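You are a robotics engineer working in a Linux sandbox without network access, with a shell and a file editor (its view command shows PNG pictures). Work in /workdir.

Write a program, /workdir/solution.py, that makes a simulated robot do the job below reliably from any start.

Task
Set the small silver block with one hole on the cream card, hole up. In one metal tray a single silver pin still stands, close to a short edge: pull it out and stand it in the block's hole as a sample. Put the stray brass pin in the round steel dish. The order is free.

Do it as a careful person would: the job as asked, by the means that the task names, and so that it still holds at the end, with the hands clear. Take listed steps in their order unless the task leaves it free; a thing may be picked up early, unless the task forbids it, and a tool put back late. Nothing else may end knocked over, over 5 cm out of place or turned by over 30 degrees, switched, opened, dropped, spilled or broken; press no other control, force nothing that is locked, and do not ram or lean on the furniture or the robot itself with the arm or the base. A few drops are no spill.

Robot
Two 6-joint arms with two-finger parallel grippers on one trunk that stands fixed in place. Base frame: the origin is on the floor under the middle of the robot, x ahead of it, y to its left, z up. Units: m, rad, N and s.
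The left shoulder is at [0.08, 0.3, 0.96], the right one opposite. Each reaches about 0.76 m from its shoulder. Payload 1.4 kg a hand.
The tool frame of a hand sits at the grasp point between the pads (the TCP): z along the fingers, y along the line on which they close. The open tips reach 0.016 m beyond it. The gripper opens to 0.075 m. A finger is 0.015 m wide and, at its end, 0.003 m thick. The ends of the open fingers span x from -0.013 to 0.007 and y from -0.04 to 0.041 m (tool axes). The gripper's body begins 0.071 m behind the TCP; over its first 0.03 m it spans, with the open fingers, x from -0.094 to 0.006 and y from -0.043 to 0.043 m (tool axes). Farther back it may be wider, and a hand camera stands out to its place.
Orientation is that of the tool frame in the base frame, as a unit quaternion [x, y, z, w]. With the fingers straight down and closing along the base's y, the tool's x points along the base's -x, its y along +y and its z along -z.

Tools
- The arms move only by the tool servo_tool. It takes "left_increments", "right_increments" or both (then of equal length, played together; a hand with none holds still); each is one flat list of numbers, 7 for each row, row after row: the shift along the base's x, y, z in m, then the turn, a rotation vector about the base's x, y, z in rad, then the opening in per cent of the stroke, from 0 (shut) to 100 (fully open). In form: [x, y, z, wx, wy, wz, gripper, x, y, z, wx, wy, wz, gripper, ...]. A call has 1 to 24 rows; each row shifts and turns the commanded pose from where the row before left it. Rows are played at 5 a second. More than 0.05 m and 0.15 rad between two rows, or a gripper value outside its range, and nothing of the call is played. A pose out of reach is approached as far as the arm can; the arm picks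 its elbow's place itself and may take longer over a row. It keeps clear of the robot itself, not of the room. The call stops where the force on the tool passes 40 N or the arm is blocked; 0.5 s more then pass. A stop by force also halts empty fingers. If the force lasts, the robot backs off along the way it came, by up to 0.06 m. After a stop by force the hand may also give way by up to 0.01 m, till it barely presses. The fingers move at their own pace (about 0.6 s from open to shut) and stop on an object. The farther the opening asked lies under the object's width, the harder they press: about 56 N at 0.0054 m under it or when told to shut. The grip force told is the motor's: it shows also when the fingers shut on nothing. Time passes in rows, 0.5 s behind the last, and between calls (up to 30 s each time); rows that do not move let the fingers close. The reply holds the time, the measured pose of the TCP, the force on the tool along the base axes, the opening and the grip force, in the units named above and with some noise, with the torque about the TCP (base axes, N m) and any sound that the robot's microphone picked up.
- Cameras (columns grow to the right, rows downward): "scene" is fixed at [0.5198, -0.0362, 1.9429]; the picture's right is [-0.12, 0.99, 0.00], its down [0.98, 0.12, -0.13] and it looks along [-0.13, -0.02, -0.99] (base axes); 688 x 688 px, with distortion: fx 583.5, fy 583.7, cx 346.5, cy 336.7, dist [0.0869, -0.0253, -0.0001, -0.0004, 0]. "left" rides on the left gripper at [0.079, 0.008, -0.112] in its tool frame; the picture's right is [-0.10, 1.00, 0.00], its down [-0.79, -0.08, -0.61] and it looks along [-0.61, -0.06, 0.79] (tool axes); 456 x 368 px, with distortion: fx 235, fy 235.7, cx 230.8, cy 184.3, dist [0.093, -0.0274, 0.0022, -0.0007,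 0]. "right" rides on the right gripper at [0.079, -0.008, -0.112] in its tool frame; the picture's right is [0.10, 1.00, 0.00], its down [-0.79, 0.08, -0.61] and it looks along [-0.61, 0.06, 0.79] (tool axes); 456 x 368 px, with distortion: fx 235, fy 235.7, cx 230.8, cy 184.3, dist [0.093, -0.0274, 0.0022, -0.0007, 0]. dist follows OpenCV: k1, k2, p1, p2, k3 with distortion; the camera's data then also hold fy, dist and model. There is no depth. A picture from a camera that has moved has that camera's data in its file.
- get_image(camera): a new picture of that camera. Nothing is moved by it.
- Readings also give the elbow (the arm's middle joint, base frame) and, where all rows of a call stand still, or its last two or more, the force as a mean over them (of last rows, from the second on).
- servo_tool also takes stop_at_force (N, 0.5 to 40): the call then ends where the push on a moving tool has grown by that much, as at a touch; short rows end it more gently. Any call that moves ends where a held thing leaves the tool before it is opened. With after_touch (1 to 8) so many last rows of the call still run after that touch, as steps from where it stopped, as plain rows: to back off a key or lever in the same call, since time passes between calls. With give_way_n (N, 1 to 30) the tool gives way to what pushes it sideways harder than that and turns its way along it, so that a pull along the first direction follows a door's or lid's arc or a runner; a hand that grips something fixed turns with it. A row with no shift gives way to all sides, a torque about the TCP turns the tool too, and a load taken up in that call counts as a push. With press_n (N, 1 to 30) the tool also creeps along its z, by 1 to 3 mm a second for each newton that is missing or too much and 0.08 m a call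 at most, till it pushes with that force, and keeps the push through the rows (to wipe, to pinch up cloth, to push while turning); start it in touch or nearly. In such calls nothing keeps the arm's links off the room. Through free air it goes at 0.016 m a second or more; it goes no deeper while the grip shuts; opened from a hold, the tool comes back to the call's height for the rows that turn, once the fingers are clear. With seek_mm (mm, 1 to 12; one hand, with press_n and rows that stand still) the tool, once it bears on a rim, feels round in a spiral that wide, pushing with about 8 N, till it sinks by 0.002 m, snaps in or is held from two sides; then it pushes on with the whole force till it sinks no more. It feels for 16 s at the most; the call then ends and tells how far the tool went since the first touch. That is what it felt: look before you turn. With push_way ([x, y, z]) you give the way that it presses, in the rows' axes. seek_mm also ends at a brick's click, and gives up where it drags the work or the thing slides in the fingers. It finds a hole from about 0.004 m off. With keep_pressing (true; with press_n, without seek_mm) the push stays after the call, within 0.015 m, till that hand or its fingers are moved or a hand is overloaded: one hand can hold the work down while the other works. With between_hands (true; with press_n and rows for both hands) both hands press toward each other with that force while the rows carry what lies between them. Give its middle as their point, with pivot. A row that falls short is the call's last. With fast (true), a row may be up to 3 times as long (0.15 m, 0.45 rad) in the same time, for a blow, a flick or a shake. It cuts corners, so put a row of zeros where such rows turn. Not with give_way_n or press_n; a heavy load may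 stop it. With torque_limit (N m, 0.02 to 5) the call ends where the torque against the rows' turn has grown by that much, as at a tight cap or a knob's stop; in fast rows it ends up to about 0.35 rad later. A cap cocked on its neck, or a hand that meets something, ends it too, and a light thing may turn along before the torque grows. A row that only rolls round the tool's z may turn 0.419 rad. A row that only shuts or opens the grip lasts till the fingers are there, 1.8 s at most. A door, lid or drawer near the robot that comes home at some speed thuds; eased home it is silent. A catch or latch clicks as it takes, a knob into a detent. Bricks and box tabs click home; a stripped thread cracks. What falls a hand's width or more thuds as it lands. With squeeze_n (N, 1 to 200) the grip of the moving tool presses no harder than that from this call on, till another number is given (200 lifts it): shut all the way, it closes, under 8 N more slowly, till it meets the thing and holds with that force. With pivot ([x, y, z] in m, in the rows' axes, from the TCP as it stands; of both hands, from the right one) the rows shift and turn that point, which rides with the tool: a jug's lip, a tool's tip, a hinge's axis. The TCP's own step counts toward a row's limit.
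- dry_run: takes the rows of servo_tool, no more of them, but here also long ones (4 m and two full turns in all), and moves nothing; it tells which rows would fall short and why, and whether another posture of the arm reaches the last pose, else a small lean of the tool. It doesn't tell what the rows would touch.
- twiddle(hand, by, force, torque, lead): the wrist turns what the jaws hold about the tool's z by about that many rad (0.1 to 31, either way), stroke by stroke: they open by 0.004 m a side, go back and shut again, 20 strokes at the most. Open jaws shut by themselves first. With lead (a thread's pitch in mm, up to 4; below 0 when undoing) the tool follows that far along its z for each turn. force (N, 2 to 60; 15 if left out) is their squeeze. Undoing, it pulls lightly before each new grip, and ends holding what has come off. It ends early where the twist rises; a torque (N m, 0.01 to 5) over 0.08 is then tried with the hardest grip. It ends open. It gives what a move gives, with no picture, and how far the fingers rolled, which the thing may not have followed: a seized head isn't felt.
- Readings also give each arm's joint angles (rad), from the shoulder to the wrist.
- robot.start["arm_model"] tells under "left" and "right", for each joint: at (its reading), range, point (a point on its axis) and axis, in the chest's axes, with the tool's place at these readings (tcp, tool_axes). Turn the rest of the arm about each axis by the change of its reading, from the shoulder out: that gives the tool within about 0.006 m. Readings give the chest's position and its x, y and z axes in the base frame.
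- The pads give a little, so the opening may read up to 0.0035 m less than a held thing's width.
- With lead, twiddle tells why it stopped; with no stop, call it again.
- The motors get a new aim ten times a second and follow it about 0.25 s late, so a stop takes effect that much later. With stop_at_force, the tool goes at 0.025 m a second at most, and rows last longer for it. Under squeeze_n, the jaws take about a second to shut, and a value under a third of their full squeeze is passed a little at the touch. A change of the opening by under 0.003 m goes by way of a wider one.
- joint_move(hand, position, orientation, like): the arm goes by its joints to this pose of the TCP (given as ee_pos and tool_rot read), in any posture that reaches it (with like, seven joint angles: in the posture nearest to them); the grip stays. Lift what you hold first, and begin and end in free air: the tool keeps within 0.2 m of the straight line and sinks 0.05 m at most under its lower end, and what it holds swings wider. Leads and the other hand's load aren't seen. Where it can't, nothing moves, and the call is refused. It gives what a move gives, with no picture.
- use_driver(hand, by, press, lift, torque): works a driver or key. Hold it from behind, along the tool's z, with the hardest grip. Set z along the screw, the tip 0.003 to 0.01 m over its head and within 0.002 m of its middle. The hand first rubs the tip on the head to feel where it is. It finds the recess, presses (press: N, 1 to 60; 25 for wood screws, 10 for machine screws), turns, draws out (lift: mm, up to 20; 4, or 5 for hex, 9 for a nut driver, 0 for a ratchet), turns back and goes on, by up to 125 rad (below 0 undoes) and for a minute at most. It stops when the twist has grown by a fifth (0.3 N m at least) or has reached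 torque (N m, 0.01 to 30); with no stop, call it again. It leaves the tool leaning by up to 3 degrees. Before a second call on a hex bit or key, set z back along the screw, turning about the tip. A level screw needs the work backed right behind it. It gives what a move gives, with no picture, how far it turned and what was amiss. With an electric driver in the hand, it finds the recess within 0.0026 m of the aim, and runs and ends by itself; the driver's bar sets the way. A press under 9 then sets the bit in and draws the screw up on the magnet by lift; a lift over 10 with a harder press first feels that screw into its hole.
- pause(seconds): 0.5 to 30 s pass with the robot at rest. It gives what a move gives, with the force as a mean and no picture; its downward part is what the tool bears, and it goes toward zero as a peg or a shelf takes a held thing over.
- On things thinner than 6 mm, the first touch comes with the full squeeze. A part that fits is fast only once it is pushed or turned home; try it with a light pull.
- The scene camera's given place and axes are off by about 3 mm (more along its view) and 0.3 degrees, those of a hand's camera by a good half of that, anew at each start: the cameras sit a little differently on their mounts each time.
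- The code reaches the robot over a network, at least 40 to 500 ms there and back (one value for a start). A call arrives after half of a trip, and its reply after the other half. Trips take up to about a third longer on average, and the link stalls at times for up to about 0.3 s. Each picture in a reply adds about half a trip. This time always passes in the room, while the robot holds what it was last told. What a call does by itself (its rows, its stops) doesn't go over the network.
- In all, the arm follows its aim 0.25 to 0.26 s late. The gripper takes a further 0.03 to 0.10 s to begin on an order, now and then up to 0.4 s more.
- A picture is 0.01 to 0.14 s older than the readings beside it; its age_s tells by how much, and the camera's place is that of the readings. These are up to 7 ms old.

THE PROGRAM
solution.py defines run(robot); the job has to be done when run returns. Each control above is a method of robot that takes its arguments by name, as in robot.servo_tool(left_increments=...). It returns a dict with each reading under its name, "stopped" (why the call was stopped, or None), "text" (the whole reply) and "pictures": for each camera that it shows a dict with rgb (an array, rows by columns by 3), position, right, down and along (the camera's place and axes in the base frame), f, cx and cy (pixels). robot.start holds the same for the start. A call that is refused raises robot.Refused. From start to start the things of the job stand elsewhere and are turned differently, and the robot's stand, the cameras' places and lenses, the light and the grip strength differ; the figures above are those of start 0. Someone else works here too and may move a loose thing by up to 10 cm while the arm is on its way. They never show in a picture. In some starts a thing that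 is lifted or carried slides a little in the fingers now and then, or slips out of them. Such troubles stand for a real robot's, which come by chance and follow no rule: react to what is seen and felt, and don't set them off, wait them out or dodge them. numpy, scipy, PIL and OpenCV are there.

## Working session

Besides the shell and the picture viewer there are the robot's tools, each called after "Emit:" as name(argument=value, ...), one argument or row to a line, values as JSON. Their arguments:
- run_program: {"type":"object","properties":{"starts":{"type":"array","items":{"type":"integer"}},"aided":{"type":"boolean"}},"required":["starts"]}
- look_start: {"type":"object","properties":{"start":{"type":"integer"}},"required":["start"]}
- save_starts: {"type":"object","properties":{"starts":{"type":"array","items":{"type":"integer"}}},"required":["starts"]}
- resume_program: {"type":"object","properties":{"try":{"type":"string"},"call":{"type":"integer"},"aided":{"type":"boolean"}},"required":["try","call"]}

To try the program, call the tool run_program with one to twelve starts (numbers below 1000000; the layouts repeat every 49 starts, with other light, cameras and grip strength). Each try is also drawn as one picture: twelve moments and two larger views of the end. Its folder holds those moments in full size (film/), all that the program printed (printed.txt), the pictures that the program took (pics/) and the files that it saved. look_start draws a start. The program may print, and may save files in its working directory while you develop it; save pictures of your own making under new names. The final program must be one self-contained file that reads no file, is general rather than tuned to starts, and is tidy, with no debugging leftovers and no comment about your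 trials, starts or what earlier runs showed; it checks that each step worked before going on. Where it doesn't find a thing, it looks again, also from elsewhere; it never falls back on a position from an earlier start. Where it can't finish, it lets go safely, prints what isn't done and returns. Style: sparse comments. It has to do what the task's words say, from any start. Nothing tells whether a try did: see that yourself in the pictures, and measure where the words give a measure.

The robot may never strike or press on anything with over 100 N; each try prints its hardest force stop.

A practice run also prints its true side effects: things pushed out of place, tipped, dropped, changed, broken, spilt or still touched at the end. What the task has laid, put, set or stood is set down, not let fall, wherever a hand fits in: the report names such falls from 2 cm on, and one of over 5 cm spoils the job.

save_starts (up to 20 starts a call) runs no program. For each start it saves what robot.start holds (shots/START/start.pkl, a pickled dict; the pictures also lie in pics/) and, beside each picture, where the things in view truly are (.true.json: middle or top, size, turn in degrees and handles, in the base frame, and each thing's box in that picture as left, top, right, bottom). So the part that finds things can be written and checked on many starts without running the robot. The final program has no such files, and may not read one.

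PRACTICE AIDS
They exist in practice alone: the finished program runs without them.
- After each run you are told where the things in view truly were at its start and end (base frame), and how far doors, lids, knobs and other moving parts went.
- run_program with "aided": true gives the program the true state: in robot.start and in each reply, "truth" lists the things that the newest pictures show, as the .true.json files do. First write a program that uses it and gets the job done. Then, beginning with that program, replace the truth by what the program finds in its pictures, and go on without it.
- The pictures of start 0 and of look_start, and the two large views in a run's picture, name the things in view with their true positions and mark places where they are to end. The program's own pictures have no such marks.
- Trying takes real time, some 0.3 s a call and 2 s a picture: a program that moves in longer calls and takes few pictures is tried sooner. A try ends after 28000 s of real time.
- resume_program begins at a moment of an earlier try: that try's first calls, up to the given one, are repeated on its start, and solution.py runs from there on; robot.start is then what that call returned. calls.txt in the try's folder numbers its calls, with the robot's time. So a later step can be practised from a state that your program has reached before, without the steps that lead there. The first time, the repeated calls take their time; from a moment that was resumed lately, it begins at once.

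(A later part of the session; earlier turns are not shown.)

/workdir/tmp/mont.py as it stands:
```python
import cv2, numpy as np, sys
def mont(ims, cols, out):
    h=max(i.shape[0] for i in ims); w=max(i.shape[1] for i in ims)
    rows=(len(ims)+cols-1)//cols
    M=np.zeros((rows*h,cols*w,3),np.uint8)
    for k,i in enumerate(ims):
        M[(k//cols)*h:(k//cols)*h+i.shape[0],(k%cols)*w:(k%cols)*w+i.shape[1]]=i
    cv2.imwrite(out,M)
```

```bash
cd /workdir; ls runs runs/004_start0 runs/004_start0/pics; head -c 7000 runs/004_start0/printed.txt
```

```text
runs:
004_start0

runs/004_start0:
calls.txt
film
film.png
log.pkl
pics
printed.txt
solution.py

runs/004_start0/pics:
000_left.json
000_left.png
000_right.json
000_right.png
000_scene.json
000_scene.png
005_right.json
005_right.png
007_right.json
007_right.png
009_right.json
009_right.png
012_left.json
012_left.png
014_right.json
014_right.png
015_left.json
015_left.png
016_scene.json
016_scene.png
074_right.json
074_right.png
077_right.json
077_right.png
079_left.json
079_left.png
<class 'list'> [{'name': 'sample stand', 'centre': [0.615, -0.342, 0.912], 'size': [0.05, 0.04, 0.024], 'yaw': -55.0, 'tilt': 0, 'foot_top_z': [0.9, 0.924]}, {'name': 'route card', 'centre': [0.484, -0.268, 0.9], 'size': [0.105, 0.074, 0.0], 'yaw': -165.0, 'tilt': 0, 'foot_top_z': [0.9, 0.9]}, {'name': 'sample stand hole', 'top': [0.615, -0.342, 0.904], 'size': [0.007, 0.007], 'yaw': -55.0}, {'name': 'brass pin', 'centre': [0.53, -0.012, 0.922], 'size': [0.006, 0.006, 0.04], 'yaw': 0.0, 'tilt': 90, 'foot_top_z': [0.919, 0.925]}, {'name': 'steel dish', 'centre': [0.52, 0.211, 0.918], 'size': [0.09, 0.088, 0.0
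right t 1.7 cmd [ 0.3067 -0.3022  1.0244] err mm [-0.6  0.2 -1.3] deg [ 0.11  0.34 -0.  ] F [-4.6, -0.2, -4.1] None [] 1.03
time: 1.7
left_ee_pos: [0.3068, 0.3003, 0.8854]
left_tool_rot: [0.004, 1.0, 0.003, 0.003]
left_wrist_force: [-0.2, 0.0, 0.2]
left_moment: [0.01, -0.02, -0.04]
left_opening: 0.075
left_finger_force: 0.0
left_joint angles: [0.005, 0.138, 0.0, 2.063, 0.937, 1.578, -0.003]
left_elbow: [0.1162, 0.3, 1.2219]
right_ee_pos: [0.3061, -0.302, 1.0231]
right_tool_rot: [0.0, 1.0, -0.002, 0.0]
right_wrist_force: [-4.6, -0.2, -4.1]
right_moment: [0.01, -0.09, 0.07]
right_opening: 0.075
right_finger_force: 0.0
right_joint angles: [-0.003, 0.082, 0.0, 1.569, 1.492, 1.576, -0.003]
right_elbow: [0.1009, -0.3001, 1.2229]
right joints allow a turn about the tool's z of: [2.094, -2.094]
chest position: [0.0001, 0.0001, 0.96]
chest axes: [[1.0, 0.0, 0.0], [0.0, 1.0, 0.0], [0.0, 0.0, 1.0]]
dict_keys(['stopped', 'text', 'time', 'left_ee_pos', 'left_tool_rot', 'left_wrist_force', 'left_moment', 'left_opening', 'left_finger_force', 'left_joint angles', 'left_elbow', 'right_ee_pos', 'right_tool_rot', 'right_wrist_force', 'right_moment', 'right_opening', 'right_finger_force', 'right_joint angles', 'right_elbow', "right joints allow a turn about the tool's z of", 'chest position', 'chest axes', 'truth', 'pictures'])
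left t 3.5 cmd [0.3068 0.3005 1.0254] err mm [-0.4 -0.4  0. ] deg [ 0.    0.   -0.11] F [-3.2, 0.4, -2.8] None [] 0.92
right t 5.5 cmd [ 0.485 -0.116  1.023] err mm [-66.1 -69.2   1.6] deg [-0.35  2.93 -7.41] F [-8.0, -3.4, -4.0] None [] 0.96
taken
dict_keys(['stopped', 'text', 'taken', 'truth', 'pictures'])
right t 7.3 cmd [ 0.515 -0.116  0.993] err mm [-65.8 -67.5  -1.9] deg [ 1.27  4.68 -6.83] F [5.9, 3.0, 3.2] None [] 0.85
right t 9.2 cmd [ 0.515 -0.116  0.973] err mm [-65.6 -67.6  -2. ] deg [ 1.45  4.46 -6.91] F [3.8, 1.6, 1.4] None [] 0.74
left t 12.9 cmd [0.495 0.004 1.003] err mm [-2.1  7.4  8.1] deg [-0.05 -0.59  2.1 ] F [-2.0, 2.6, 0.8] None [] 1.79
right t 14.6 cmd [ 0.515 -0.116  0.973] err mm [-65.8 -68.   -2.7] deg [ 1.48  4.47 -7.02] F [4.4, 1.7, 1.4] None [] 0.63
right t 16.9 cmd [ 0.516 -0.116  0.973] err mm [-66.9 -68.1  -2.7] deg [ 1.48  4.47 -7.02] F [3.5, 1.0, 1.6] None [] 0.62
right t 17.9 cmd [ 0.517 -0.116  0.973] err mm [-67.8 -68.2  -2.8] deg [ 1.46  4.58 -7.02] F [1.2, 0.7, 0.5] None [] 0.67
right t 18.9 cmd [ 0.518 -0.116  0.973] err mm [-68.8 -68.3  -2.8] deg [ 1.46  4.58 -7.02] F [-0.9, 0.1, -0.7] None [] 0.51
right t 19.9 cmd [ 0.519 -0.116  0.973] err mm [-69.7 -68.4  -2.9] deg [ 1.46  4.58 -7.02] F [-2.0, -0.8, -1.0] None [] 0.5
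right t 20.9 cmd [ 0.52  -0.116  0.973] err mm [-69.7 -68.2  -1.9] deg [ 1.5   4.36 -7.02] F [-3.1, -0.5, -1.1] None [] 0.51
right t 21.9 cmd [ 0.521 -0.116  0.973] err mm [-70.7 -68.2  -1.9] deg [ 1.5   4.36 -7.02] F [-3.7, -0.3, -1.7] None [] 0.98
right t 22.8 cmd [ 0.52  -0.116  0.973] err mm [-69.6 -68.2  -1.8] deg [ 1.5   4.36 -7.02] F [-3.8, -0.6, -1.2] None [] 0.49
right t 23.8 cmd [ 0.519 -0.116  0.973] err mm [-68.6 -68.2  -1.7] deg [ 1.5   4.36 -7.02] F [-1.7, -0.5, -0.5] None [] 0.48
right t 24.8 cmd [ 0.518 -0.116  0.973] err mm [-67.7 -67.8  -1.6] deg [ 1.52  4.25 -7.03] F [-0.1, 0.6, -0.3] None [] 0.48
right t 25.8 cmd [ 0.517 -0.116  0.973] err mm [-66.7 -68.   -1.5] deg [ 1.52  4.25 -7.03] F [1.9, 0.6, 0.9] None [] 0.54
right t 26.8 cmd [ 0.516 -0.116  0.973] err mm [-66.1 -68.1  -1.9] deg [ 1.5   4.36 -7.02] F [3.9, 1.9, 1.3] None [] 0.5
right t 27.8 cmd [ 0.515 -0.116  0.973] err mm [-67.1 -68.8  -4. ] deg [ 1.31  4.8  -7.05] F [4.7, 0.6, 1.4] None [] 0.92
right t 28.8 cmd [ 0.514 -0.116  0.973] err mm [-66.1 -68.1  -2.9] deg [ 1.43  4.57 -6.91] F [4.6, 1.3, 1.7] None [] 0.51
right t 29.8 cmd [ 0.513 -0.116  0.973] err mm [-66.5 -67.9  -2.8] deg [ 1.43  4.57 -6.91] F [3.6, 1.2, 2.2] None [] 0.48
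right t 30.8 cmd [ 0.514 -0.116  0.973] err mm [-67.2 -67.8  -2.9] deg [ 1.43  4.57 -6.91] F [1.7, 0.0, 1.1] None [] 0.49
right t 31.8 cmd [ 0.515 -0.116  0.973] err mm [-68.  -68.4  -2.8] deg [ 1.43  4.57 -6.91] F [0.9, 0.5, -0.2] None [] 0.5
right t 32.7 cmd [ 0.515 -0.115  0.973] err mm [-68.2 -68.7  -2.9] deg [ 1.43  4.57 -6.91] F [-2.1, -0.7, -1.5] None [] 0.47
right t 33.7 cmd [ 0.515 -0.114  0.973] err mm [-68.6 -69.4  -2.8] deg [ 1.4   4.57 -6.8 ] F [-0.7, -0.2, -0.6] None [] 0.88
right t 34.7 cmd [ 0.515 -0.113  0.973] err mm [-68.7 -69.6  -2.9] deg [ 1.4   4.57 -6.8 ] F [-1.4, -0.3, -1.3] None [] 0.49
right t 35.7 cmd [ 0.515 -0.112  0.973] err mm [-68.8 -69.9  -2.9] deg [ 1.4   4.57 -6.8 ] F [-1.3, -2.0, -1.5] None [] 0.49
right t 36.7 cmd [ 0.515 -0.111  0.973] err mm [-68.7 -70.   -2.9] deg [ 1.5   4.47 -6.66] F [-2.9, -1.2, -1.8] None [] 0.48
right t 37.7 cmd [ 0.515 -0.11   0.973] err mm [-69.  -70.   -2.3] deg [ 1.5   4.47 -6.66] F [-3.5, -1.5, -1.6] None [] 0.47
right t 38.7 cmd [ 0.515 -0.111  0.973] err mm [-68.9 -69.3  -2.2] deg [ 1.53  4.47 -6.77] F [-1.3, -0.4, -1.4] None [] 0.5
right t 39.7 cmd [ 0.515 -0.112  0.973] err mm [-68.5 -69.4  -2.1] deg [ 1.56  4.48 -6.88] F [-0.2, 0.1, -0.2] None [] 0.91
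right t 40.7 cmd [ 0.515 -0.113  0.973] err mm [-68.3 -68.8  -2. ] deg [ 1.56  4.48 -6.88] F [-0.1, -0.4, -0.7] None [] 0.53
right t 41.7 cmd [ 0.515 -0.114  0.973] err mm [-68.3 -68.   -2.3] deg [ 1.56  4.48 -6.88] F [-1.5, -0.1, -0.2] None [] 0.51
right t 42.6 cmd [ 0.515 -0.115  0.973] err mm [-68.1 -67.5  -2. ] deg [ 1.47  4.35 -6.91] F [1.0, 0.8, 0.4] None [] 0.5
right t 43.6 cmd [ 0.515 -0.116  0.973] err mm [-67.9 -67.2  -2. ] deg [ 1.45  4.46 -6.91] F [0.9, 0.8, 0.1] None [] 0.5
right t 44.6 cmd [ 0.515 -0.117  0.973] err mm [-67.2 -68.5  -2.2] deg [ 1.42  4.34 -7.16] F [1.4, 0.2, 0.7] None [] 0.52
right t 45.6 cmd [ 0.515 -0.118  0.973] err mm [-67.  -68.4  -2.1] deg [ 1.42  4.34 -7.16] F [3.5, 2.3, 1.8] None [] 1.03
right t 46.6 cmd [ 0.515 -0.117  0.973] err mm [-67.1 -69.1  -2.2] deg [ 1.39  4.34 -7.05] F [2.4, 0.7, 0.9] None [] 0.54
right t 47.6 cmd [ 0.515 -0.116  0.973] err mm [-67.4 -69.3  -2.3] deg [ 1.47  4.35 -6.91] F [0.5, 0.7, -0.7] None [] 0.51
right t 48.6 cmd [ 0.515 -0.116  0.974] err mm [-67.3 -69.5  -3.3] deg [ 1.47  4.35 -6.91] F [1.2, -0.7, -0.2] None [] 0.51
right t 49.6 cmd [ 0.515 -0.116  0.975] err mm [-67.4 -69.3  -4.2] deg [ 1.47  4.35 -6.91] F [0.8, -0.6, -1.1] None [] 0.51
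right t 50.6 cmd [ 0.515 -0.116  0.976] err mm [-67.5 -69.4  -5.1] d
```

View /workdir/runs/004_start0/film.png

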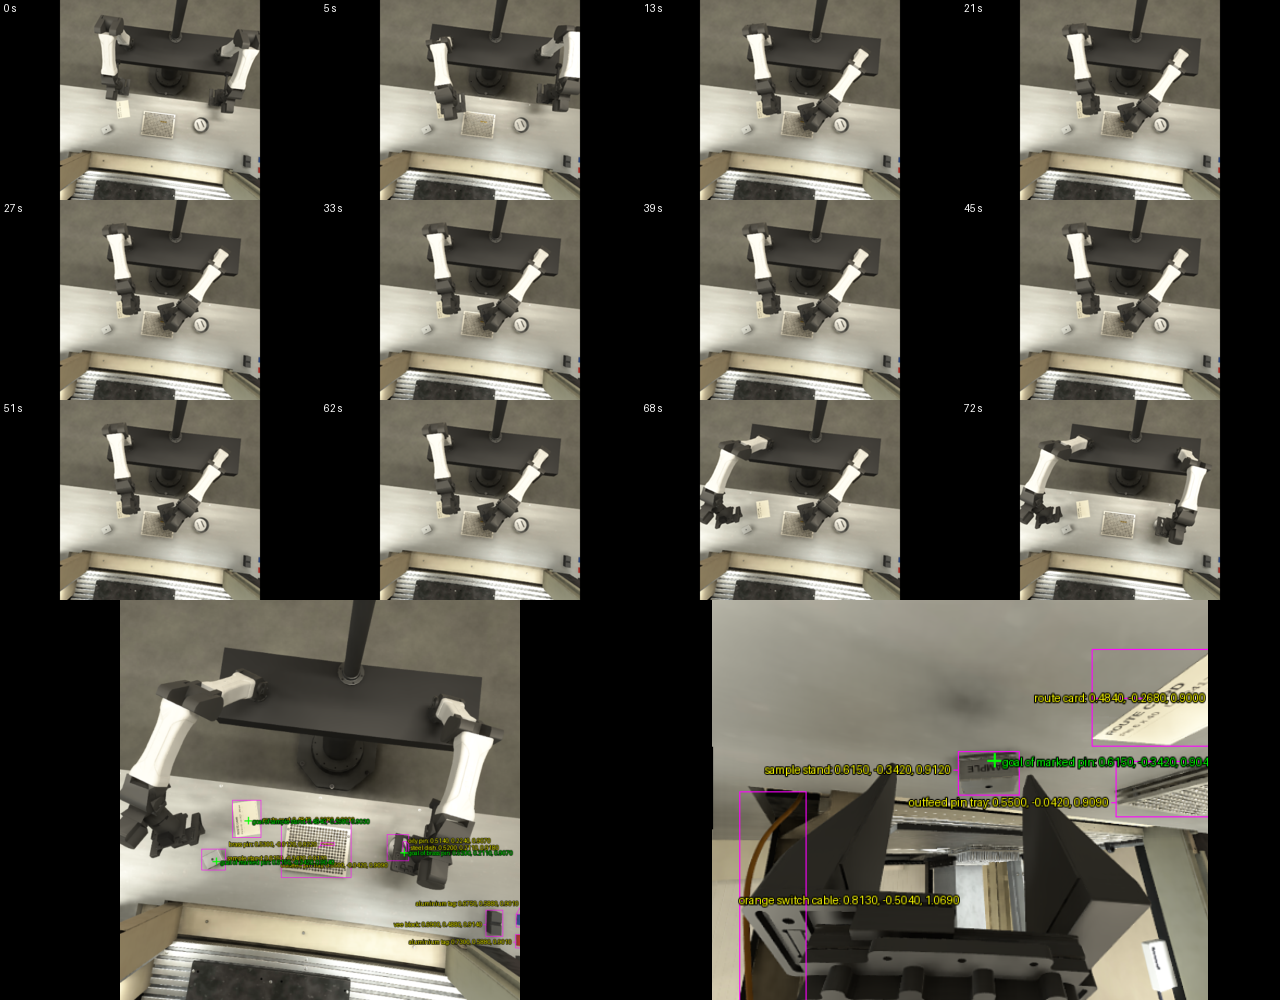

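```bash
cd /workdir; head -c 1200 runs/004_start0/calls.txt; python3 -c "
import pickle
L=pickle.load(open('runs/004_start0/log.pkl','rb'))
for e in L[2:3]:
    print(e[4]['text'])
ks=set()
for e in L:
    if e[0]=='move': ks|=set(e[4])
print(ks)
print({k:v for k,v in L[3][2]['pictures']['right'].items() if k!='rgb'})
import sys; sys.path.insert(0,'tmp')
from mont import *
import glob
fs=[f for f in sorted(glob.glob('runs/004_start0/pics/*.png')) if 'scene' not in f and '000_' not in f]
mont([cv2.imread(f)[::-1,::-1] for f in fs],3,'tmp/m.png')
"
```

```text
1 1.7 s servo_tool
2 3.5 s servo_tool
3 5.5 s servo_tool
4 5.8 s get_image
5 7.3 s servo_tool
6 7.6 s get_image
7 9.2 s servo_tool
8 9.5 s get_image
9 12.9 s servo_tool
10 13.2 s get_image
11 14.6 s servo_tool
12 14.9 s get_image
13 15.3 s get_image
14 15.7 s get_image
15 16.9 s servo_tool
16 17.9 s servo_tool
17 18.9 s servo_tool
18 19.9 s servo_tool
19 20.9 s servo_tool
20 21.9 s servo_tool
21 22.8 s servo_tool
22 23.8 s servo_tool
23 24.8 s servo_tool
24 25.8 s servo_tool
25 26.8 s servo_tool
26 27.8 s servo_tool
27 28.8 s servo_tool
28 29.8 s servo_tool
29 30.8 s servo_tool
30 31.8 s servo_tool
31 32.7 s servo_tool
32 33.7 s servo_tool
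33 34.7 s servo_tool
34 35.7 s servo_tool
35 36.7 s servo_tool
36 37.7 s servo_tool
37 38.7 s servo_tool
38 39.7 s servo_tool
39 40.7 s servo_tool
40 41.7 s servo_tool
41 42.6 s servo_tool
42 43.6 s servo_tool
43 44.6 s servo_tool
44 45.6 s servo_tool
45 46.6 s servo_tool
46 47.6 s servo_tool
47 48.6 s servo_tool
48 49.6 s servo_tool
49 50.6 s servo_tool
50 51.6 s servo_tool
51 52.6 s servo_tool
52 53.5 s servo_tool
53 54.5 s servo_tool
54 55.5 s servo_tool
55 56.5 s servo_tool
56 57.5 s servo_tool
57 58.5 s servo_tool
58 59.5 s servo_tool
59 60.time: 5.5
left_ee_pos: [0.3066, 0.3002, 1.0255]
left_tool_rot: [0.005, 1.0, 0.004, 0.004]
left_wrist_force: [-1.8, -0.5, -1.2]
left_moment: [0.03, -0.08, 0.0]
left_opening: 0.075
left_finger_force: 0.0
left_joint angles: [0.005, 0.079, 0.0, 1.562, 1.494, 1.578, -0.005]
left_elbow: [0.101, 0.3002, 1.223]
right_ee_pos: [0.4189, -0.1852, 1.0246]
right_tool_rot: [-0.109, 0.992, 0.011, 0.061]
right_wrist_force: [-8.0, -3.4, -4.0]
right_moment: [0.02, -0.01, 0.07]
right_opening: 0.075
right_finger_force: 0.0
right_joint angles: [0.3, 0.52, 0.0, 0.97, 1.527, 1.571, 0.082]
right_elbow: [0.2051, -0.2548, 1.1891]
right hand out of reach, approached as far as the arm can: row 6 (row 6: joint 4 at its end (1 is at the shoulder); short by 0.01 m and 0.017 rad)
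right joints allow a turn about the tool's z of: [1.92, -2.094]
chest position: [0.0001, 0.0001, 0.96]
chest axes: [[1.0, 0.0, 0.0], [0.0, 1.0, 0.0], [0.0, 0.0, 1.0]]
{'truth', 'left_finger_force', 'right_moment', "right joints allow a turn about the tool's z of", 'right_mean force', 'chest axes', 'left_opening', 'right_elbow', 'time', 'right_opening', 'stopped', 'left_mean force', 'left_tool_rot', "left joints allow a turn about the tool's z of", 'right hand out of reach, approached as far as the arm can', 'right_finger_force', 'left hand out of reach, approached as far as the arm can', 'right_tool_rot', 'left_joint angles', 'left_elbow', 'chest position', 'left_wrist_force', 'text', 'pictures', 'left_ee_pos', 'right_joint angles', 'left_moment', 'right_wrist_force', 'right_ee_pos'}
{'position': array([ 0.3313, -0.2134,  1.1264]), 'right': array([-0.3097,  0.9508, -0.001 ]), 'down': array([0.6736, 0.2202, 0.7056]), 'along': array([ 0.6712,  0.2179, -0.7086]), 'f': 235.0, 'cx': 230.8, 'cy': 184.3, 'fy': 235.7, 'dist': array([ 0.093 , -0.0274,  0.0022, -0.0007,  0.    ]), 'model': 'radial', 'age_s': 0.105}
```

View /workdir/tmp/m.png

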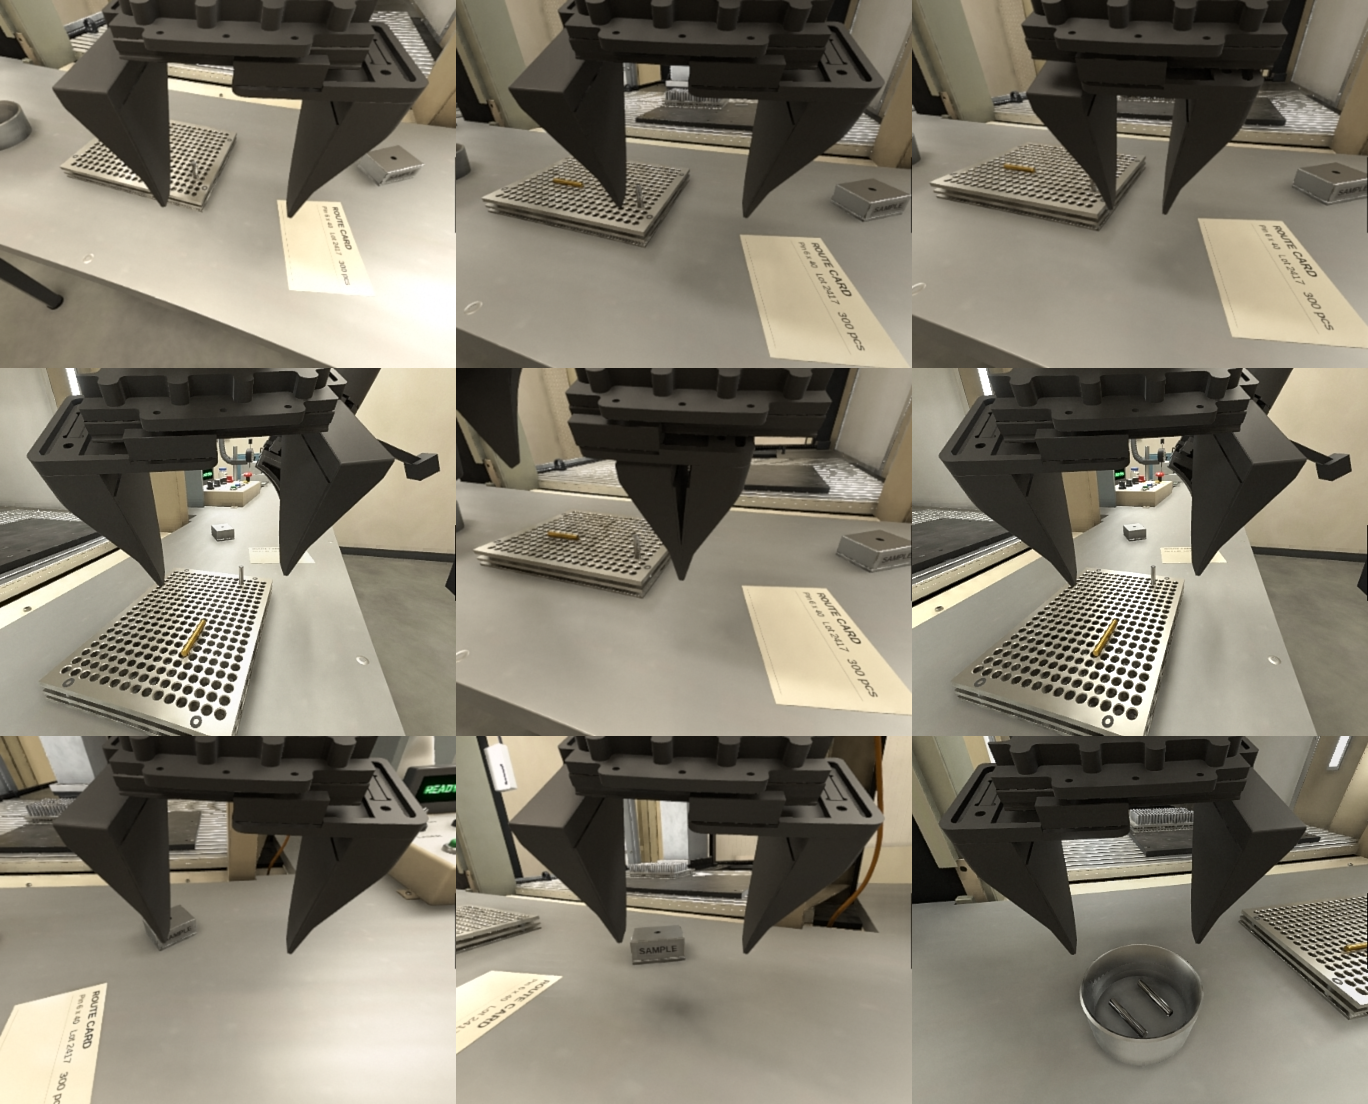

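```bash
cd /workdir; mkdir -p parts; cat > parts/kin.py <<'E'
import numpy as np, cv2
from scipy.spatial.transform import Rotation as Rot

def rot(v):
    return cv2.Rodrigues(np.asarray(v, float))[0]

def rotvec(R):
    return Rot.from_matrix(R).as_rotvec()

def tool_axes(yaw, tilt):
    return rot([0, 0, yaw]) @ rot([0, -tilt, 0]) @ np.diag([-1.0, 1.0, -1.0])

class Chain:
    def __init__(self, start, hand):
        m = start["arm_model"][hand]
        used = [i for i, a in enumerate(m["axis"]) if np.any(a)]
        chest = np.array(start["chest position"])
        self.used = used
        self.home = np.array(m["at"])[used]
        self.limits = np.array(m["range"])[used]
        self.points = np.array(m["point"])[used] + chest
        self.axes = np.array(m["axis"])[used]
        self.axes /= np.linalg.norm(self.axes, axis=1)[:, None]
        self.tcp = np.array(m["tcp"]) + chest
        self.R = Rot.from_matrix(np.array(m["tool_axes"]).T).as_matrix()

    def forward(self, q):
        A, t = np.eye(3), np.zeros(3)
        axes, points = [], []
        for a, c, d in zip(self.axes, self.points, q - self.home):
            axes.append(A @ a)
            points.append(A @ c + t)
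            B = rot(a * d)
            t = t + A @ (c - B @ c)
            A = A @ B
        p = A @ self.tcp + t
        axes = np.array(axes)
        return p, A @ self.R, np.vstack([np.cross(axes, p - np.array(points)).T, axes.T])

    def inverse(self, p, R, q=None):
        q = (self.home if q is None else q).copy()
        for _ in range(40):
            p0, R0, J = self.forward(q)
            e = np.r_[p - p0, rotvec(R @ R0.T)]
            if np.abs(e).max() < 1e-5:
                return q
            d = np.linalg.solve(J.T @ J + 1e-6 * np.eye(6), J.T @ e)
            q += d * min(1.0, 0.4 / np.abs(d).max())
            q[2] = max(q[2], 0.3)
        return None
E
cat parts/kin.py > solution.py; cat >> solution.py <<'E'
import pickle
LOG=[]
def run(robot):
    np.set_printoptions(precision=4,suppress=True,linewidth=200)
    T={t['name']:t for t in robot.start['truth']}
    C={h:Chain(robot.start,h) for h in('left','right')}
    Q={h:C[h].home.copy() for h in C}
    def rows(h,qs,g,**kw):
        p,R,_=C[h].forward(Q[h]); out=[]
        for q in qs:
            p1,R1,_=C[h].forward(q); out+=list(np.r_[p1-p,rotvec(R1@R.T),g]); p,R=p1,R1
        r=robot.servo_tool(**{h+'_increments':[float(x) for x in out]},**kw); Q[h]=qs[-1]
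        LOG.append(('move',h,Q[h].copy(),r))
        for k in r:
            if 'reach' in k: print(k,r[k])
        return r
    def move(h,p,yaw,tilt,g=100):
        while True:
            q=C[h].inverse(np.array(p),tool_axes(np.radians(yaw),np.radians(tilt)))
            if q is not None and (q>C[h].limits[:,0]+.04).all() and (q<C[h].limits[:,1]-.04).all() and q[2]>0.55: break
            tilt+=3
            if tilt>55: print('skip',p,yaw); return
        p0,R0,_=C[h].forward(Q[h]); p1,R1,_=C[h].forward(q)
        n=int(max(2,np.ceil(np.linalg.norm(p1-p0)/0.03),np.ceil(np.linalg.norm(rotvec(R1@R0.T))/0.11)))
        return rows(h,[Q[h]+(q-Q[h])*(i+1)/n for i in range(n)]+[q],g)
    def pic(c):
        r=robot.get_image(camera=c); LOG.append(('pic',c,r)); return r
    tray=np.array(T['brass pin']['centre'])+[0.02,-0.03,-0.003]
    for h in C: move(h,C[h].tcp+[0,0,0.14],0,10)
    print(robot.dry_run(right_increments=[0,0,0,0,0,0,100]))
    rng=np.random.default_rng(1)
    for h,s in (('right',1),('left',-1)):
        for (dx,dy,dz,yaw,tilt) in [(-.03,-.05,.10,25,20),(-.03,-.07,.05,25,25),(-.03,-.07,.05,60,25),(-.03,-.03,.07,90,15),(-.08,-.03,.07,-20,15),(-.1,-.1,.08,30,5),(-.1,-.1,.08,30,35),(0,0,.08,30,35),(.02,-.15,.08,60,35),(-.05,-.22,.08,70,25),(-.12,0,.06,0,25),(-.0,-.03,.14,20,25)]:
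            if move(h,tray+[dx,dy*s,dz],yaw*s,tilt): pic(h)
        if h=='right':
            move(h,tray+[-.03,-.07,.06],25,25); q0=Q[h].copy()
            for a in [0,2,4,6,8,10,12,14,12,10,8,6,4,2,0,-2,-4,-6,-8,-6,-4,-2,0,2,4,6]:
                rows(h,[q0+a*0.001*np.array([1,1,-1,1,1,1])]*2,100); pic(h)
        move(h,C[h].tcp+[0,0,0.14],0,10)
    pickle.dump((robot.start,LOG),open('log.pkl','wb'))
E
```

```text
(no output)
```

Emit:
run_program(
  starts=[0,3,7],
  aided=true,
)

```text
start 0: the program ran to its end; ended at 126 s after 106 calls; force stops 0; side effects: none; picture: runs/005_start0/film.png
truly, at the start (base frame, m): sample stand middle [0.615, -0.342, 0.912], turned -55.0 degrees; route card middle [0.484, -0.268, 0.9], turned -165.0 degrees; sample stand hole top [0.615, -0.342, 0.904], turned -55.0 degrees; brass pin middle [0.53, -0.012, 0.922], turned 0.0 degrees; steel dish middle [0.52, 0.211, 0.918], turned 27.0 degrees; oily pin middle [0.514, 0.224, 0.907], turned 119.0 degrees; oily pin middle [0.527, 0.198, 0.907], turned 114.0 degrees; outfeed pin tray middle [0.55, -0.042, 0.909], turned -90.0 degrees; vee block middle [0.69, 0.488, 0.914], turned -90.0 degrees
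truly, at the end (base frame, m): sample stand middle [0.615, -0.342, 0.912], turned -55.0 degrees; route card middle [0.484, -0.268, 0.9], turned -165.0 degrees; marked pin middle [0.515, -0.116, 0.923], turned -131.0 degrees; sample stand hole top [0.615, -0.342, 0.904], turned -55.0 degrees; brass pin middle [0.53, -0.012, 0.922], turned 0.0 degrees; steel dish middle [0.52, 0.211, 0.918], turned 27.0 degrees; oily pin middle [0.514, 0.224, 0.907], turned 119.0 degrees; oily pin middle [0.527, 0.198, 0.907], turned 114.0 degrees; outfeed pin tray middle [0.55, -0.042, 0.909], turned -90.0 degrees; vee block middle [0.69, 0.488, 0.914], turned -90.0 degrees
{'stopped': None, 'text': 'every row is in reach', 'every row is in reach': '', 'truth': [{'name': 'sample stand', 'centre': [0.615, -0.342, 0.912], 'size': [0.05, 0.04, 0.024], 'yaw': -55.0, 'tilt': 0, 'foot_top_z': [0.9, 0.924]}, {'name': 'route card', 'centre': [0.484, -0.268, 0.9], 'size': [0.105, 0.074, 0.0], 'yaw': -165.0, 'tilt': 0, 'foot_top_z': [0.9, 0.9]}, {'name': 'sample stand hole', 'top': [0.615, -0.342, 0.904], 'size': [0.007, 0.007], 'yaw': -55.0}, {'name': 'brass pin', 'centre': [0.53, -0.012, 0.922], 'size': [0.006, 0.006, 0.04], 'yaw': 0.0, 'tilt': 90, 'foot_top_z': [0.919, 0.925]}, {'name': 'steel dish', 'centre': [0.52, 0.211, 0.918], 'size': [0.09, 0.088, 0.035], 'yaw': 27.0, 'tilt': 0, 'foot_top_z': [0.9, 0.935]}, {'name': 'oily pin', 'centre': [0.514, 0.224, 0.907], 'size': [0.006, 0.006, 0.04], 'yaw': 119.0, 'tilt': 90, 'foot_top_z': [0.904, 0.91]}, {'name': 'oily pin', 'centre': [0.527, 0.198, 0.907], 'size': [0.006, 0.006, 0.04], 'yaw': 114.0, 'tilt': 90, 'foot_top_z': [0.904, 0.91]}, {'name': 'outfeed pin tray', 'centre': [0.55, -0.042, 0.909], 'size': [0.192, 0.142, 0.019], 'yaw': -90.0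, 'tilt': 0, 'foot_top_z': [0.9, 0.919]}, {'name': 'vee block', 'centre': [0.69, 0.488, 0.914], 'size': [0.028, 0.06, 0.029], 'yaw': -90.0, 'tilt': 0, 'foot_top_z': [0.9, 0.929]}], 'pictures': {}}

start 3: the program ran to its end; ended at 99 s after 96 calls; force stops 0; side effects: none; picture: runs/005_start3/film.png
truly, at the start (base frame, m): sample stand middle [0.498, -0.278, 0.912], turned -169.0 degrees; route card middle [0.661, -0.197, 0.9], turned 145.0 degrees; marked pin middle [0.554, -0.004, 0.923], turned -131.0 degrees; sample stand hole top [0.498, -0.278, 0.904], turned -169.0 degrees; brass pin middle [0.569, 0.1, 0.922], turned 0.0 degrees; steel dish middle [0.544, 0.309, 0.918], turned -44.0 degrees; oily pin middle [0.533, 0.298, 0.907], turned 43.0 degrees; oily pin middle [0.554, 0.319, 0.907], turned 49.0 degrees; outfeed pin tray middle [0.589, 0.07, 0.909], turned -90.0 degrees
truly, at the end (base frame, m): sample stand middle [0.498, -0.278, 0.912], turned -169.0 degrees; route card middle [0.661, -0.197, 0.9], turned 145.0 degrees; marked pin middle [0.554, -0.004, 0.923], turned -131.0 degrees; sample stand hole top [0.498, -0.278, 0.904], turned -169.0 degrees; brass pin middle [0.569, 0.1, 0.922], turned 0.0 degrees; steel dish middle [0.544, 0.309, 0.918], turned -44.0 degrees; oily pin middle [0.533, 0.298, 0.907], turned 43.0 degrees; oily pin middle [0.554, 0.319, 0.907], turned 49.0 degrees; outfeed pin tray middle [0.589, 0.07, 0.909], turned -90.0 degrees
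{'stopped': None, 'text': 'every row is in reach', 'every row is in reach': '', 'truth': [{'name': 'sample stand', 'centre': [0.498, -0.278, 0.912], 'size': [0.05, 0.04, 0.024], 'yaw': -169.0, 'tilt': 0, 'foot_top_z': [0.9, 0.924]}, {'name': 'route card', 'centre': [0.661, -0.197, 0.9], 'size': [0.105, 0.074, 0.0], 'yaw': 145.0, 'tilt': 0, 'foot_top_z': [0.9, 0.9]}, {'name': 'marked pin', 'centre': [0.554, -0.004, 0.923], 'size': [0.006, 0.006, 0.04], 'yaw': -131.0, 'tilt': 0, 'foot_top_z': [0.903, 0.943]}, {'name': 'sample stand hole', 'top': [0.498, -0.278, 0.904], 'size': [0.007, 0.007], 'yaw': -169.0}, {'name': 'brass pin', 'centre': [0.569, 0.1, 0.922], 'size': [0.006, 0.006, 0.04], 'yaw': 0.0, 'tilt': 90, 'foot_top_z': [0.919, 0.925]}, {'name': 'steel dish', 'centre': [0.544, 0.309, 0.918], 'size': [0.09, 0.088, 0.035], 'yaw': -44.0, 'tilt': 0, 'foot_top_z': [0.9, 0.935]}, {'name': 'oily pin', 'centre': [0.533, 0.298, 0.907], 'size': [0.006, 0.006, 0.04], 'yaw': 43.0, 'tilt': 90, 'foot_top_z': [0.904, 0.91]}, {'name': 'oily pin', 'centre': [0.554, 0.319, 0.907], 'size': [0.006, 0.006, 0.04], 'yaw': 49.0, 'tilt': 90, 'foot_top_z': [0.904, 0.91]}, {'name': 'outfeed pin tray', 'centre': [0.589, 0.07, 0.909], 'size': [0.192, 0.142, 0.019], 'yaw': -90.0, 'tilt': 0, 'foot_top_z': [0.9, 0.919]}], 'pictures': {}}
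skip [0.559 0.04  0.989] 90
skip [0.509 0.04  0.989] -20
skip [0.589 0.07  0.999] 30
skip [0.589 0.04  1.059] 20
skip [0.559 0.1   0.989] -90

start 7: the program ran to its end; ended at 106 s after 106 calls; force stops 0; side effects: none; picture: runs/005_start7/film.png
truly, at the start (base frame, m): sample stand middle [0.507, -0.226, 0.912], turned 172.0 degrees; route card middle [0.426, -0.112, 0.9], turned 124.0 degrees; marked pin middle [0.476, -0.004, 0.923], turned -131.0 degrees; sample stand hole top [0.507, -0.226, 0.904], turned 172.0 degrees; brass pin middle [0.491, 0.1, 0.922], turned 0.0 degrees; steel dish middle [0.518, 0.313, 0.918], turned 131.0 degrees; oily pin middle [0.507, 0.304, 0.907], turned -136.0 degrees; oily pin middle [0.529, 0.323, 0.907], turned -142.0 degrees; outfeed pin tray middle [0.511, 0.07, 0.909], turned -90.0 degrees
truly, at the end (base frame, m): sample stand middle [0.507, -0.226, 0.912], turned 172.0 degrees; route card middle [0.426, -0.112, 0.9], turned 124.0 degrees; marked pin middle [0.476, -0.004, 0.923], turned -131.0 degrees; sample stand hole top [0.507, -0.226, 0.904], turned 172.0 degrees; brass pin middle [0.491, 0.1, 0.922], turned 0.0 degrees; steel dish middle [0.518, 0.313, 0.918], turned 131.0 degrees; oily pin middle [0.507, 0.304, 0.907], turned -136.0 degrees; oily pin middle [0.529, 0.323, 0.907], turned -142.0 degrees; outfeed pin tray middle [0.511, 0.07, 0.909], turned -90.0 degrees
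{'stopped': None, 'text': 'every row is in reach', 'every row is in reach': '', 'truth': [{'name': 'sample stand', 'centre': [0.507, -0.226, 0.912], 'size': [0.05, 0.04, 0.024], 'yaw': 172.0, 'tilt': 0, 'foot_top_z': [0.9, 0.924]}, {'name': 'route card', 'centre': [0.426, -0.112, 0.9], 'size': [0.105, 0.074, 0.0], 'yaw': 124.0, 'tilt': 0, 'foot_top_z': [0.9, 0.9]}, {'name': 'marked pin', 'centre': [0.476, -0.004, 0.923], 'size': [0.006, 0.006, 0.04], 'yaw': -131.0, 'tilt': 0, 'foot_top_z': [0.903, 0.943]}, {'name': 'sample stand hole', 'top': [0.507, -0.226, 0.904], 'size': [0.007, 0.007], 'yaw': 172.0}, {'name': 'brass pin', 'centre': [0.491, 0.1, 0.922], 'size': [0.006, 0.006, 0.04], 'yaw': 0.0, 'tilt': 90, 'foot_top_z': [0.919, 0.925]}, {'name': 'steel dish', 'centre': [0.518, 0.313, 0.918], 'size': [0.09, 0.088, 0.035], 'yaw': 131.0, 'tilt': 0, 'foot_top_z': [0.9, 0.935]}, {'name': 'oily pin', 'centre': [0.507, 0.304, 0.907], 'size': [0.006, 0.006, 0.04], 'yaw': -136.0, 'tilt': 90, 'foot_top_z': [0.904, 0.91]}, {'name': 'oily pin', 'centre': [0.529, 0.323, 0.907], 'size': [0.006, 0.006, 0.04], 'yaw': -142.0, 'tilt': 90, 'foot_top_z': [0.904, 0.91]}, {'name': 'outfeed pin tray', 'centre': [0.511, 0.07, 0.909], 'size': [0.192, 0.142, 0.019], 'yaw': -90.0, 'tilt': 0, 'foot_top_z': [0.9, 0.919]}], 'pictures': {}}
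```

```bash
cd /workdir; python3 -c "
import pickle,numpy as np
np.set_printoptions(precision=1,suppress=True,linewidth=200)
import sys; sys.path[:0]=['parts','tmp']
from kin import *
S,L=pickle.load(open('runs/005_start0/log.pkl','rb'))
C=Chain(S,'right')
M=[(L[i],L[i+1]) for i in range(len(L)-1) if L[i][0]=='move' and L[i][1]=='right' and L[i+1][0]=='pic']
q0=M[12][0][2]
c0=S['pictures']['right']; Rc0=np.array([c0['right'],c0['down'],c0['along']]).T
Rm=C.R.T@Rc0; tm=C.R.T@(c0['position']-C.tcp)
for m,p in M[12:]:
    q=np.array(m[3]['right_joint angles'])[C.used]
    c=p[2]['pictures']['right']; Rc=np.array([c['right'],c['down'],c['along']]).T
    R=Rc@Rm.T; qq=C.inverse(c['position']-R@tm,R,q)
    print('%5.1f'%((m[2]-q0)[0]*1e3),(q-q0)*1e3,(qq-q0)*1e3,(np.array(m[3]['right_ee_pos'])-C.forward(m[2])[0])*1e3)
from mont import *
ims=[e[2]['pictures'][e[1]]['rgb'][::-1,::-1,::-1] for e in L if e[0]=='pic']
mont(ims[:12],4,'tmp/m.png')
cv2.imwrite('tmp/z.png',cv2.resize(ims[1][120:330,60:340],None,fx=4,fy=4,interpolation=cv2.INTER_CUBIC))
"
```

```text
  0.0 [  1.3   1.   28.3 -10.2   3.   -0.1] [  1.8   1.2  28.1 -11.2   3.8   1.3] [-2.8 -0.8 -8.4]
  2.0 [ 2.3  1.  21.3 -9.2  3.   1.9] [  1.2   1.4  21.1 -10.4   3.4   0.6] [-1.6 -1.  -5.9]
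  4.0 [ 2.3  1.  21.3 -9.2  3.   1.9] [  1.7   1.2  20.6 -10.    3.6   0.9] [-1.2 -1.4 -5.3]
  6.0 [ 2.3  1.  21.3 -9.2  3.   1.9] [  2.5   1.2  20.9 -10.4   3.3   0.8] [-1.1 -1.5 -4.6]
  8.0 [4.3 1.  2.3 6.8 4.  1.9] [4.7 1.5 3.  6.5 4.6 1.1] [-1.4 -1.8 -0.1]
 10.0 [8.3 3.  2.3 6.8 4.  2.9] [6.9 1.1 3.5 6.1 4.9 2.6] [-1.4 -1.4  0.6]
 12.0 [8.3 3.  0.3 6.8 4.  2.9] [7.6 1.3 1.  6.5 4.9 3.1] [-1.  -1.6  1.4]
 14.0 [ 13.3   8.  -15.7  18.8  13.    9.9] [ 12.2   9.1 -17.3  19.8  12.8  10.4] [-0.8 -1.   2.8]
 12.0 [ 11.3   8.  -13.7  11.8  11.    9.9] [ 11.1   8.7 -13.8  11.6  12.   10.3] [ 0.2 -0.3  2.2]
 10.0 [ 11.3   8.  -13.7  11.8  11.    9.9] [ 10.3   8.9 -13.5  11.6  11.8  10. ] [-0.   0.1  1.6]
  8.0 [  9.3   8.  -13.7  13.8  11.    9.9] [  8.9   7.5 -11.4  11.6  11.8   9.4] [-0.5 -0.1  1.2]
  6.0 [  8.3   8.  -15.7  15.8  11.    8.9] [  8.    8.2 -15.2  14.1  11.6   9.2] [-0.5  0.2  1.3]
  4.0 [ 6.3  8.  -9.7  4.8  6.   8.9] [ 5.   7.  -6.8  2.4  6.1  9.7] [ 0.6  0.9 -0.3]
  2.0 [ 4.3  8.  -9.7  4.8  6.   2.9] [  2.9   8.8 -10.9   5.1   5.3   3.4] [ 0.4  0.8 -0.8]
  0.0 [ 2.3  8.  -9.7  4.8  4.   1.9] [  2.1   9.1 -12.    6.6   5.6   1.9] [ 0.3  0.5 -1.3]
 -2.0 [-0.7  8.  -9.7  4.8  4.  -0.1] [ -0.5   8.8 -11.1   6.1   4.5   0.1] [ 0.2  0.4 -1.7]
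 -4.0 [-0.7  4.   5.3 -7.2  3.  -0.1] [-1.   3.8  7.3 -8.   2.9  0.7] [-0.1  0.6 -4.3]
 -6.0 [-4.7  4.   5.3 -7.2  1.  -0.1] [-4.1  4.4  6.2 -7.4  1.6 -0.1] [ 0.2  0.1 -4.9]
 -8.0 [-5.7  4.   5.3 -7.2 -4.  -5.1] [-5.7  5.4  4.7 -7.1 -4.3 -4.9] [-0.1  0.6 -5.3]
 -6.0 [-5.7  4.   5.3 -7.2 -4.  -5.1] [-5.9  5.3  4.4 -6.8 -4.3 -5. ] [ 0.3 -0.2 -4.8]
 -4.0 [-2.7  4.   7.3 -7.2 -3.  -4.1] [-4.3  4.9  6.6 -7.4 -2.7 -4.4] [-0.1  0.3 -5. ]
 -2.0 [-2.7  3.  12.3 -9.2 -3.  -4.1] [-3.8  2.5 14.1 -9.8 -2.9 -4.5] [-0.2 -0.6 -5.5]
  0.0 [-0.7  3.  14.3 -9.2 -3.  -4.1] [ -2.2   2.2  16.7 -10.6  -2.5  -4.4] [-0.4 -0.6 -5.5]
  2.0 [-0.7  3.  14.3 -9.2 -3.  -4.1] [ -1.6   2.7  15.7 -10.2  -2.5  -4. ] [-0.2 -1.1 -5. ]
  4.0 [-0.7  3.   4.3  1.8 -3.   1.9] [-0.6  3.7  2.8  2.2 -2.1  2.1] [-0.6 -1.8 -1.9]
  6.0 [-0.7  3.   4.3  1.8 -3.   1.9] [-0.6  3.5  3.1  1.9 -2.2  2. ] [-0.2 -2.4 -1.3]
```

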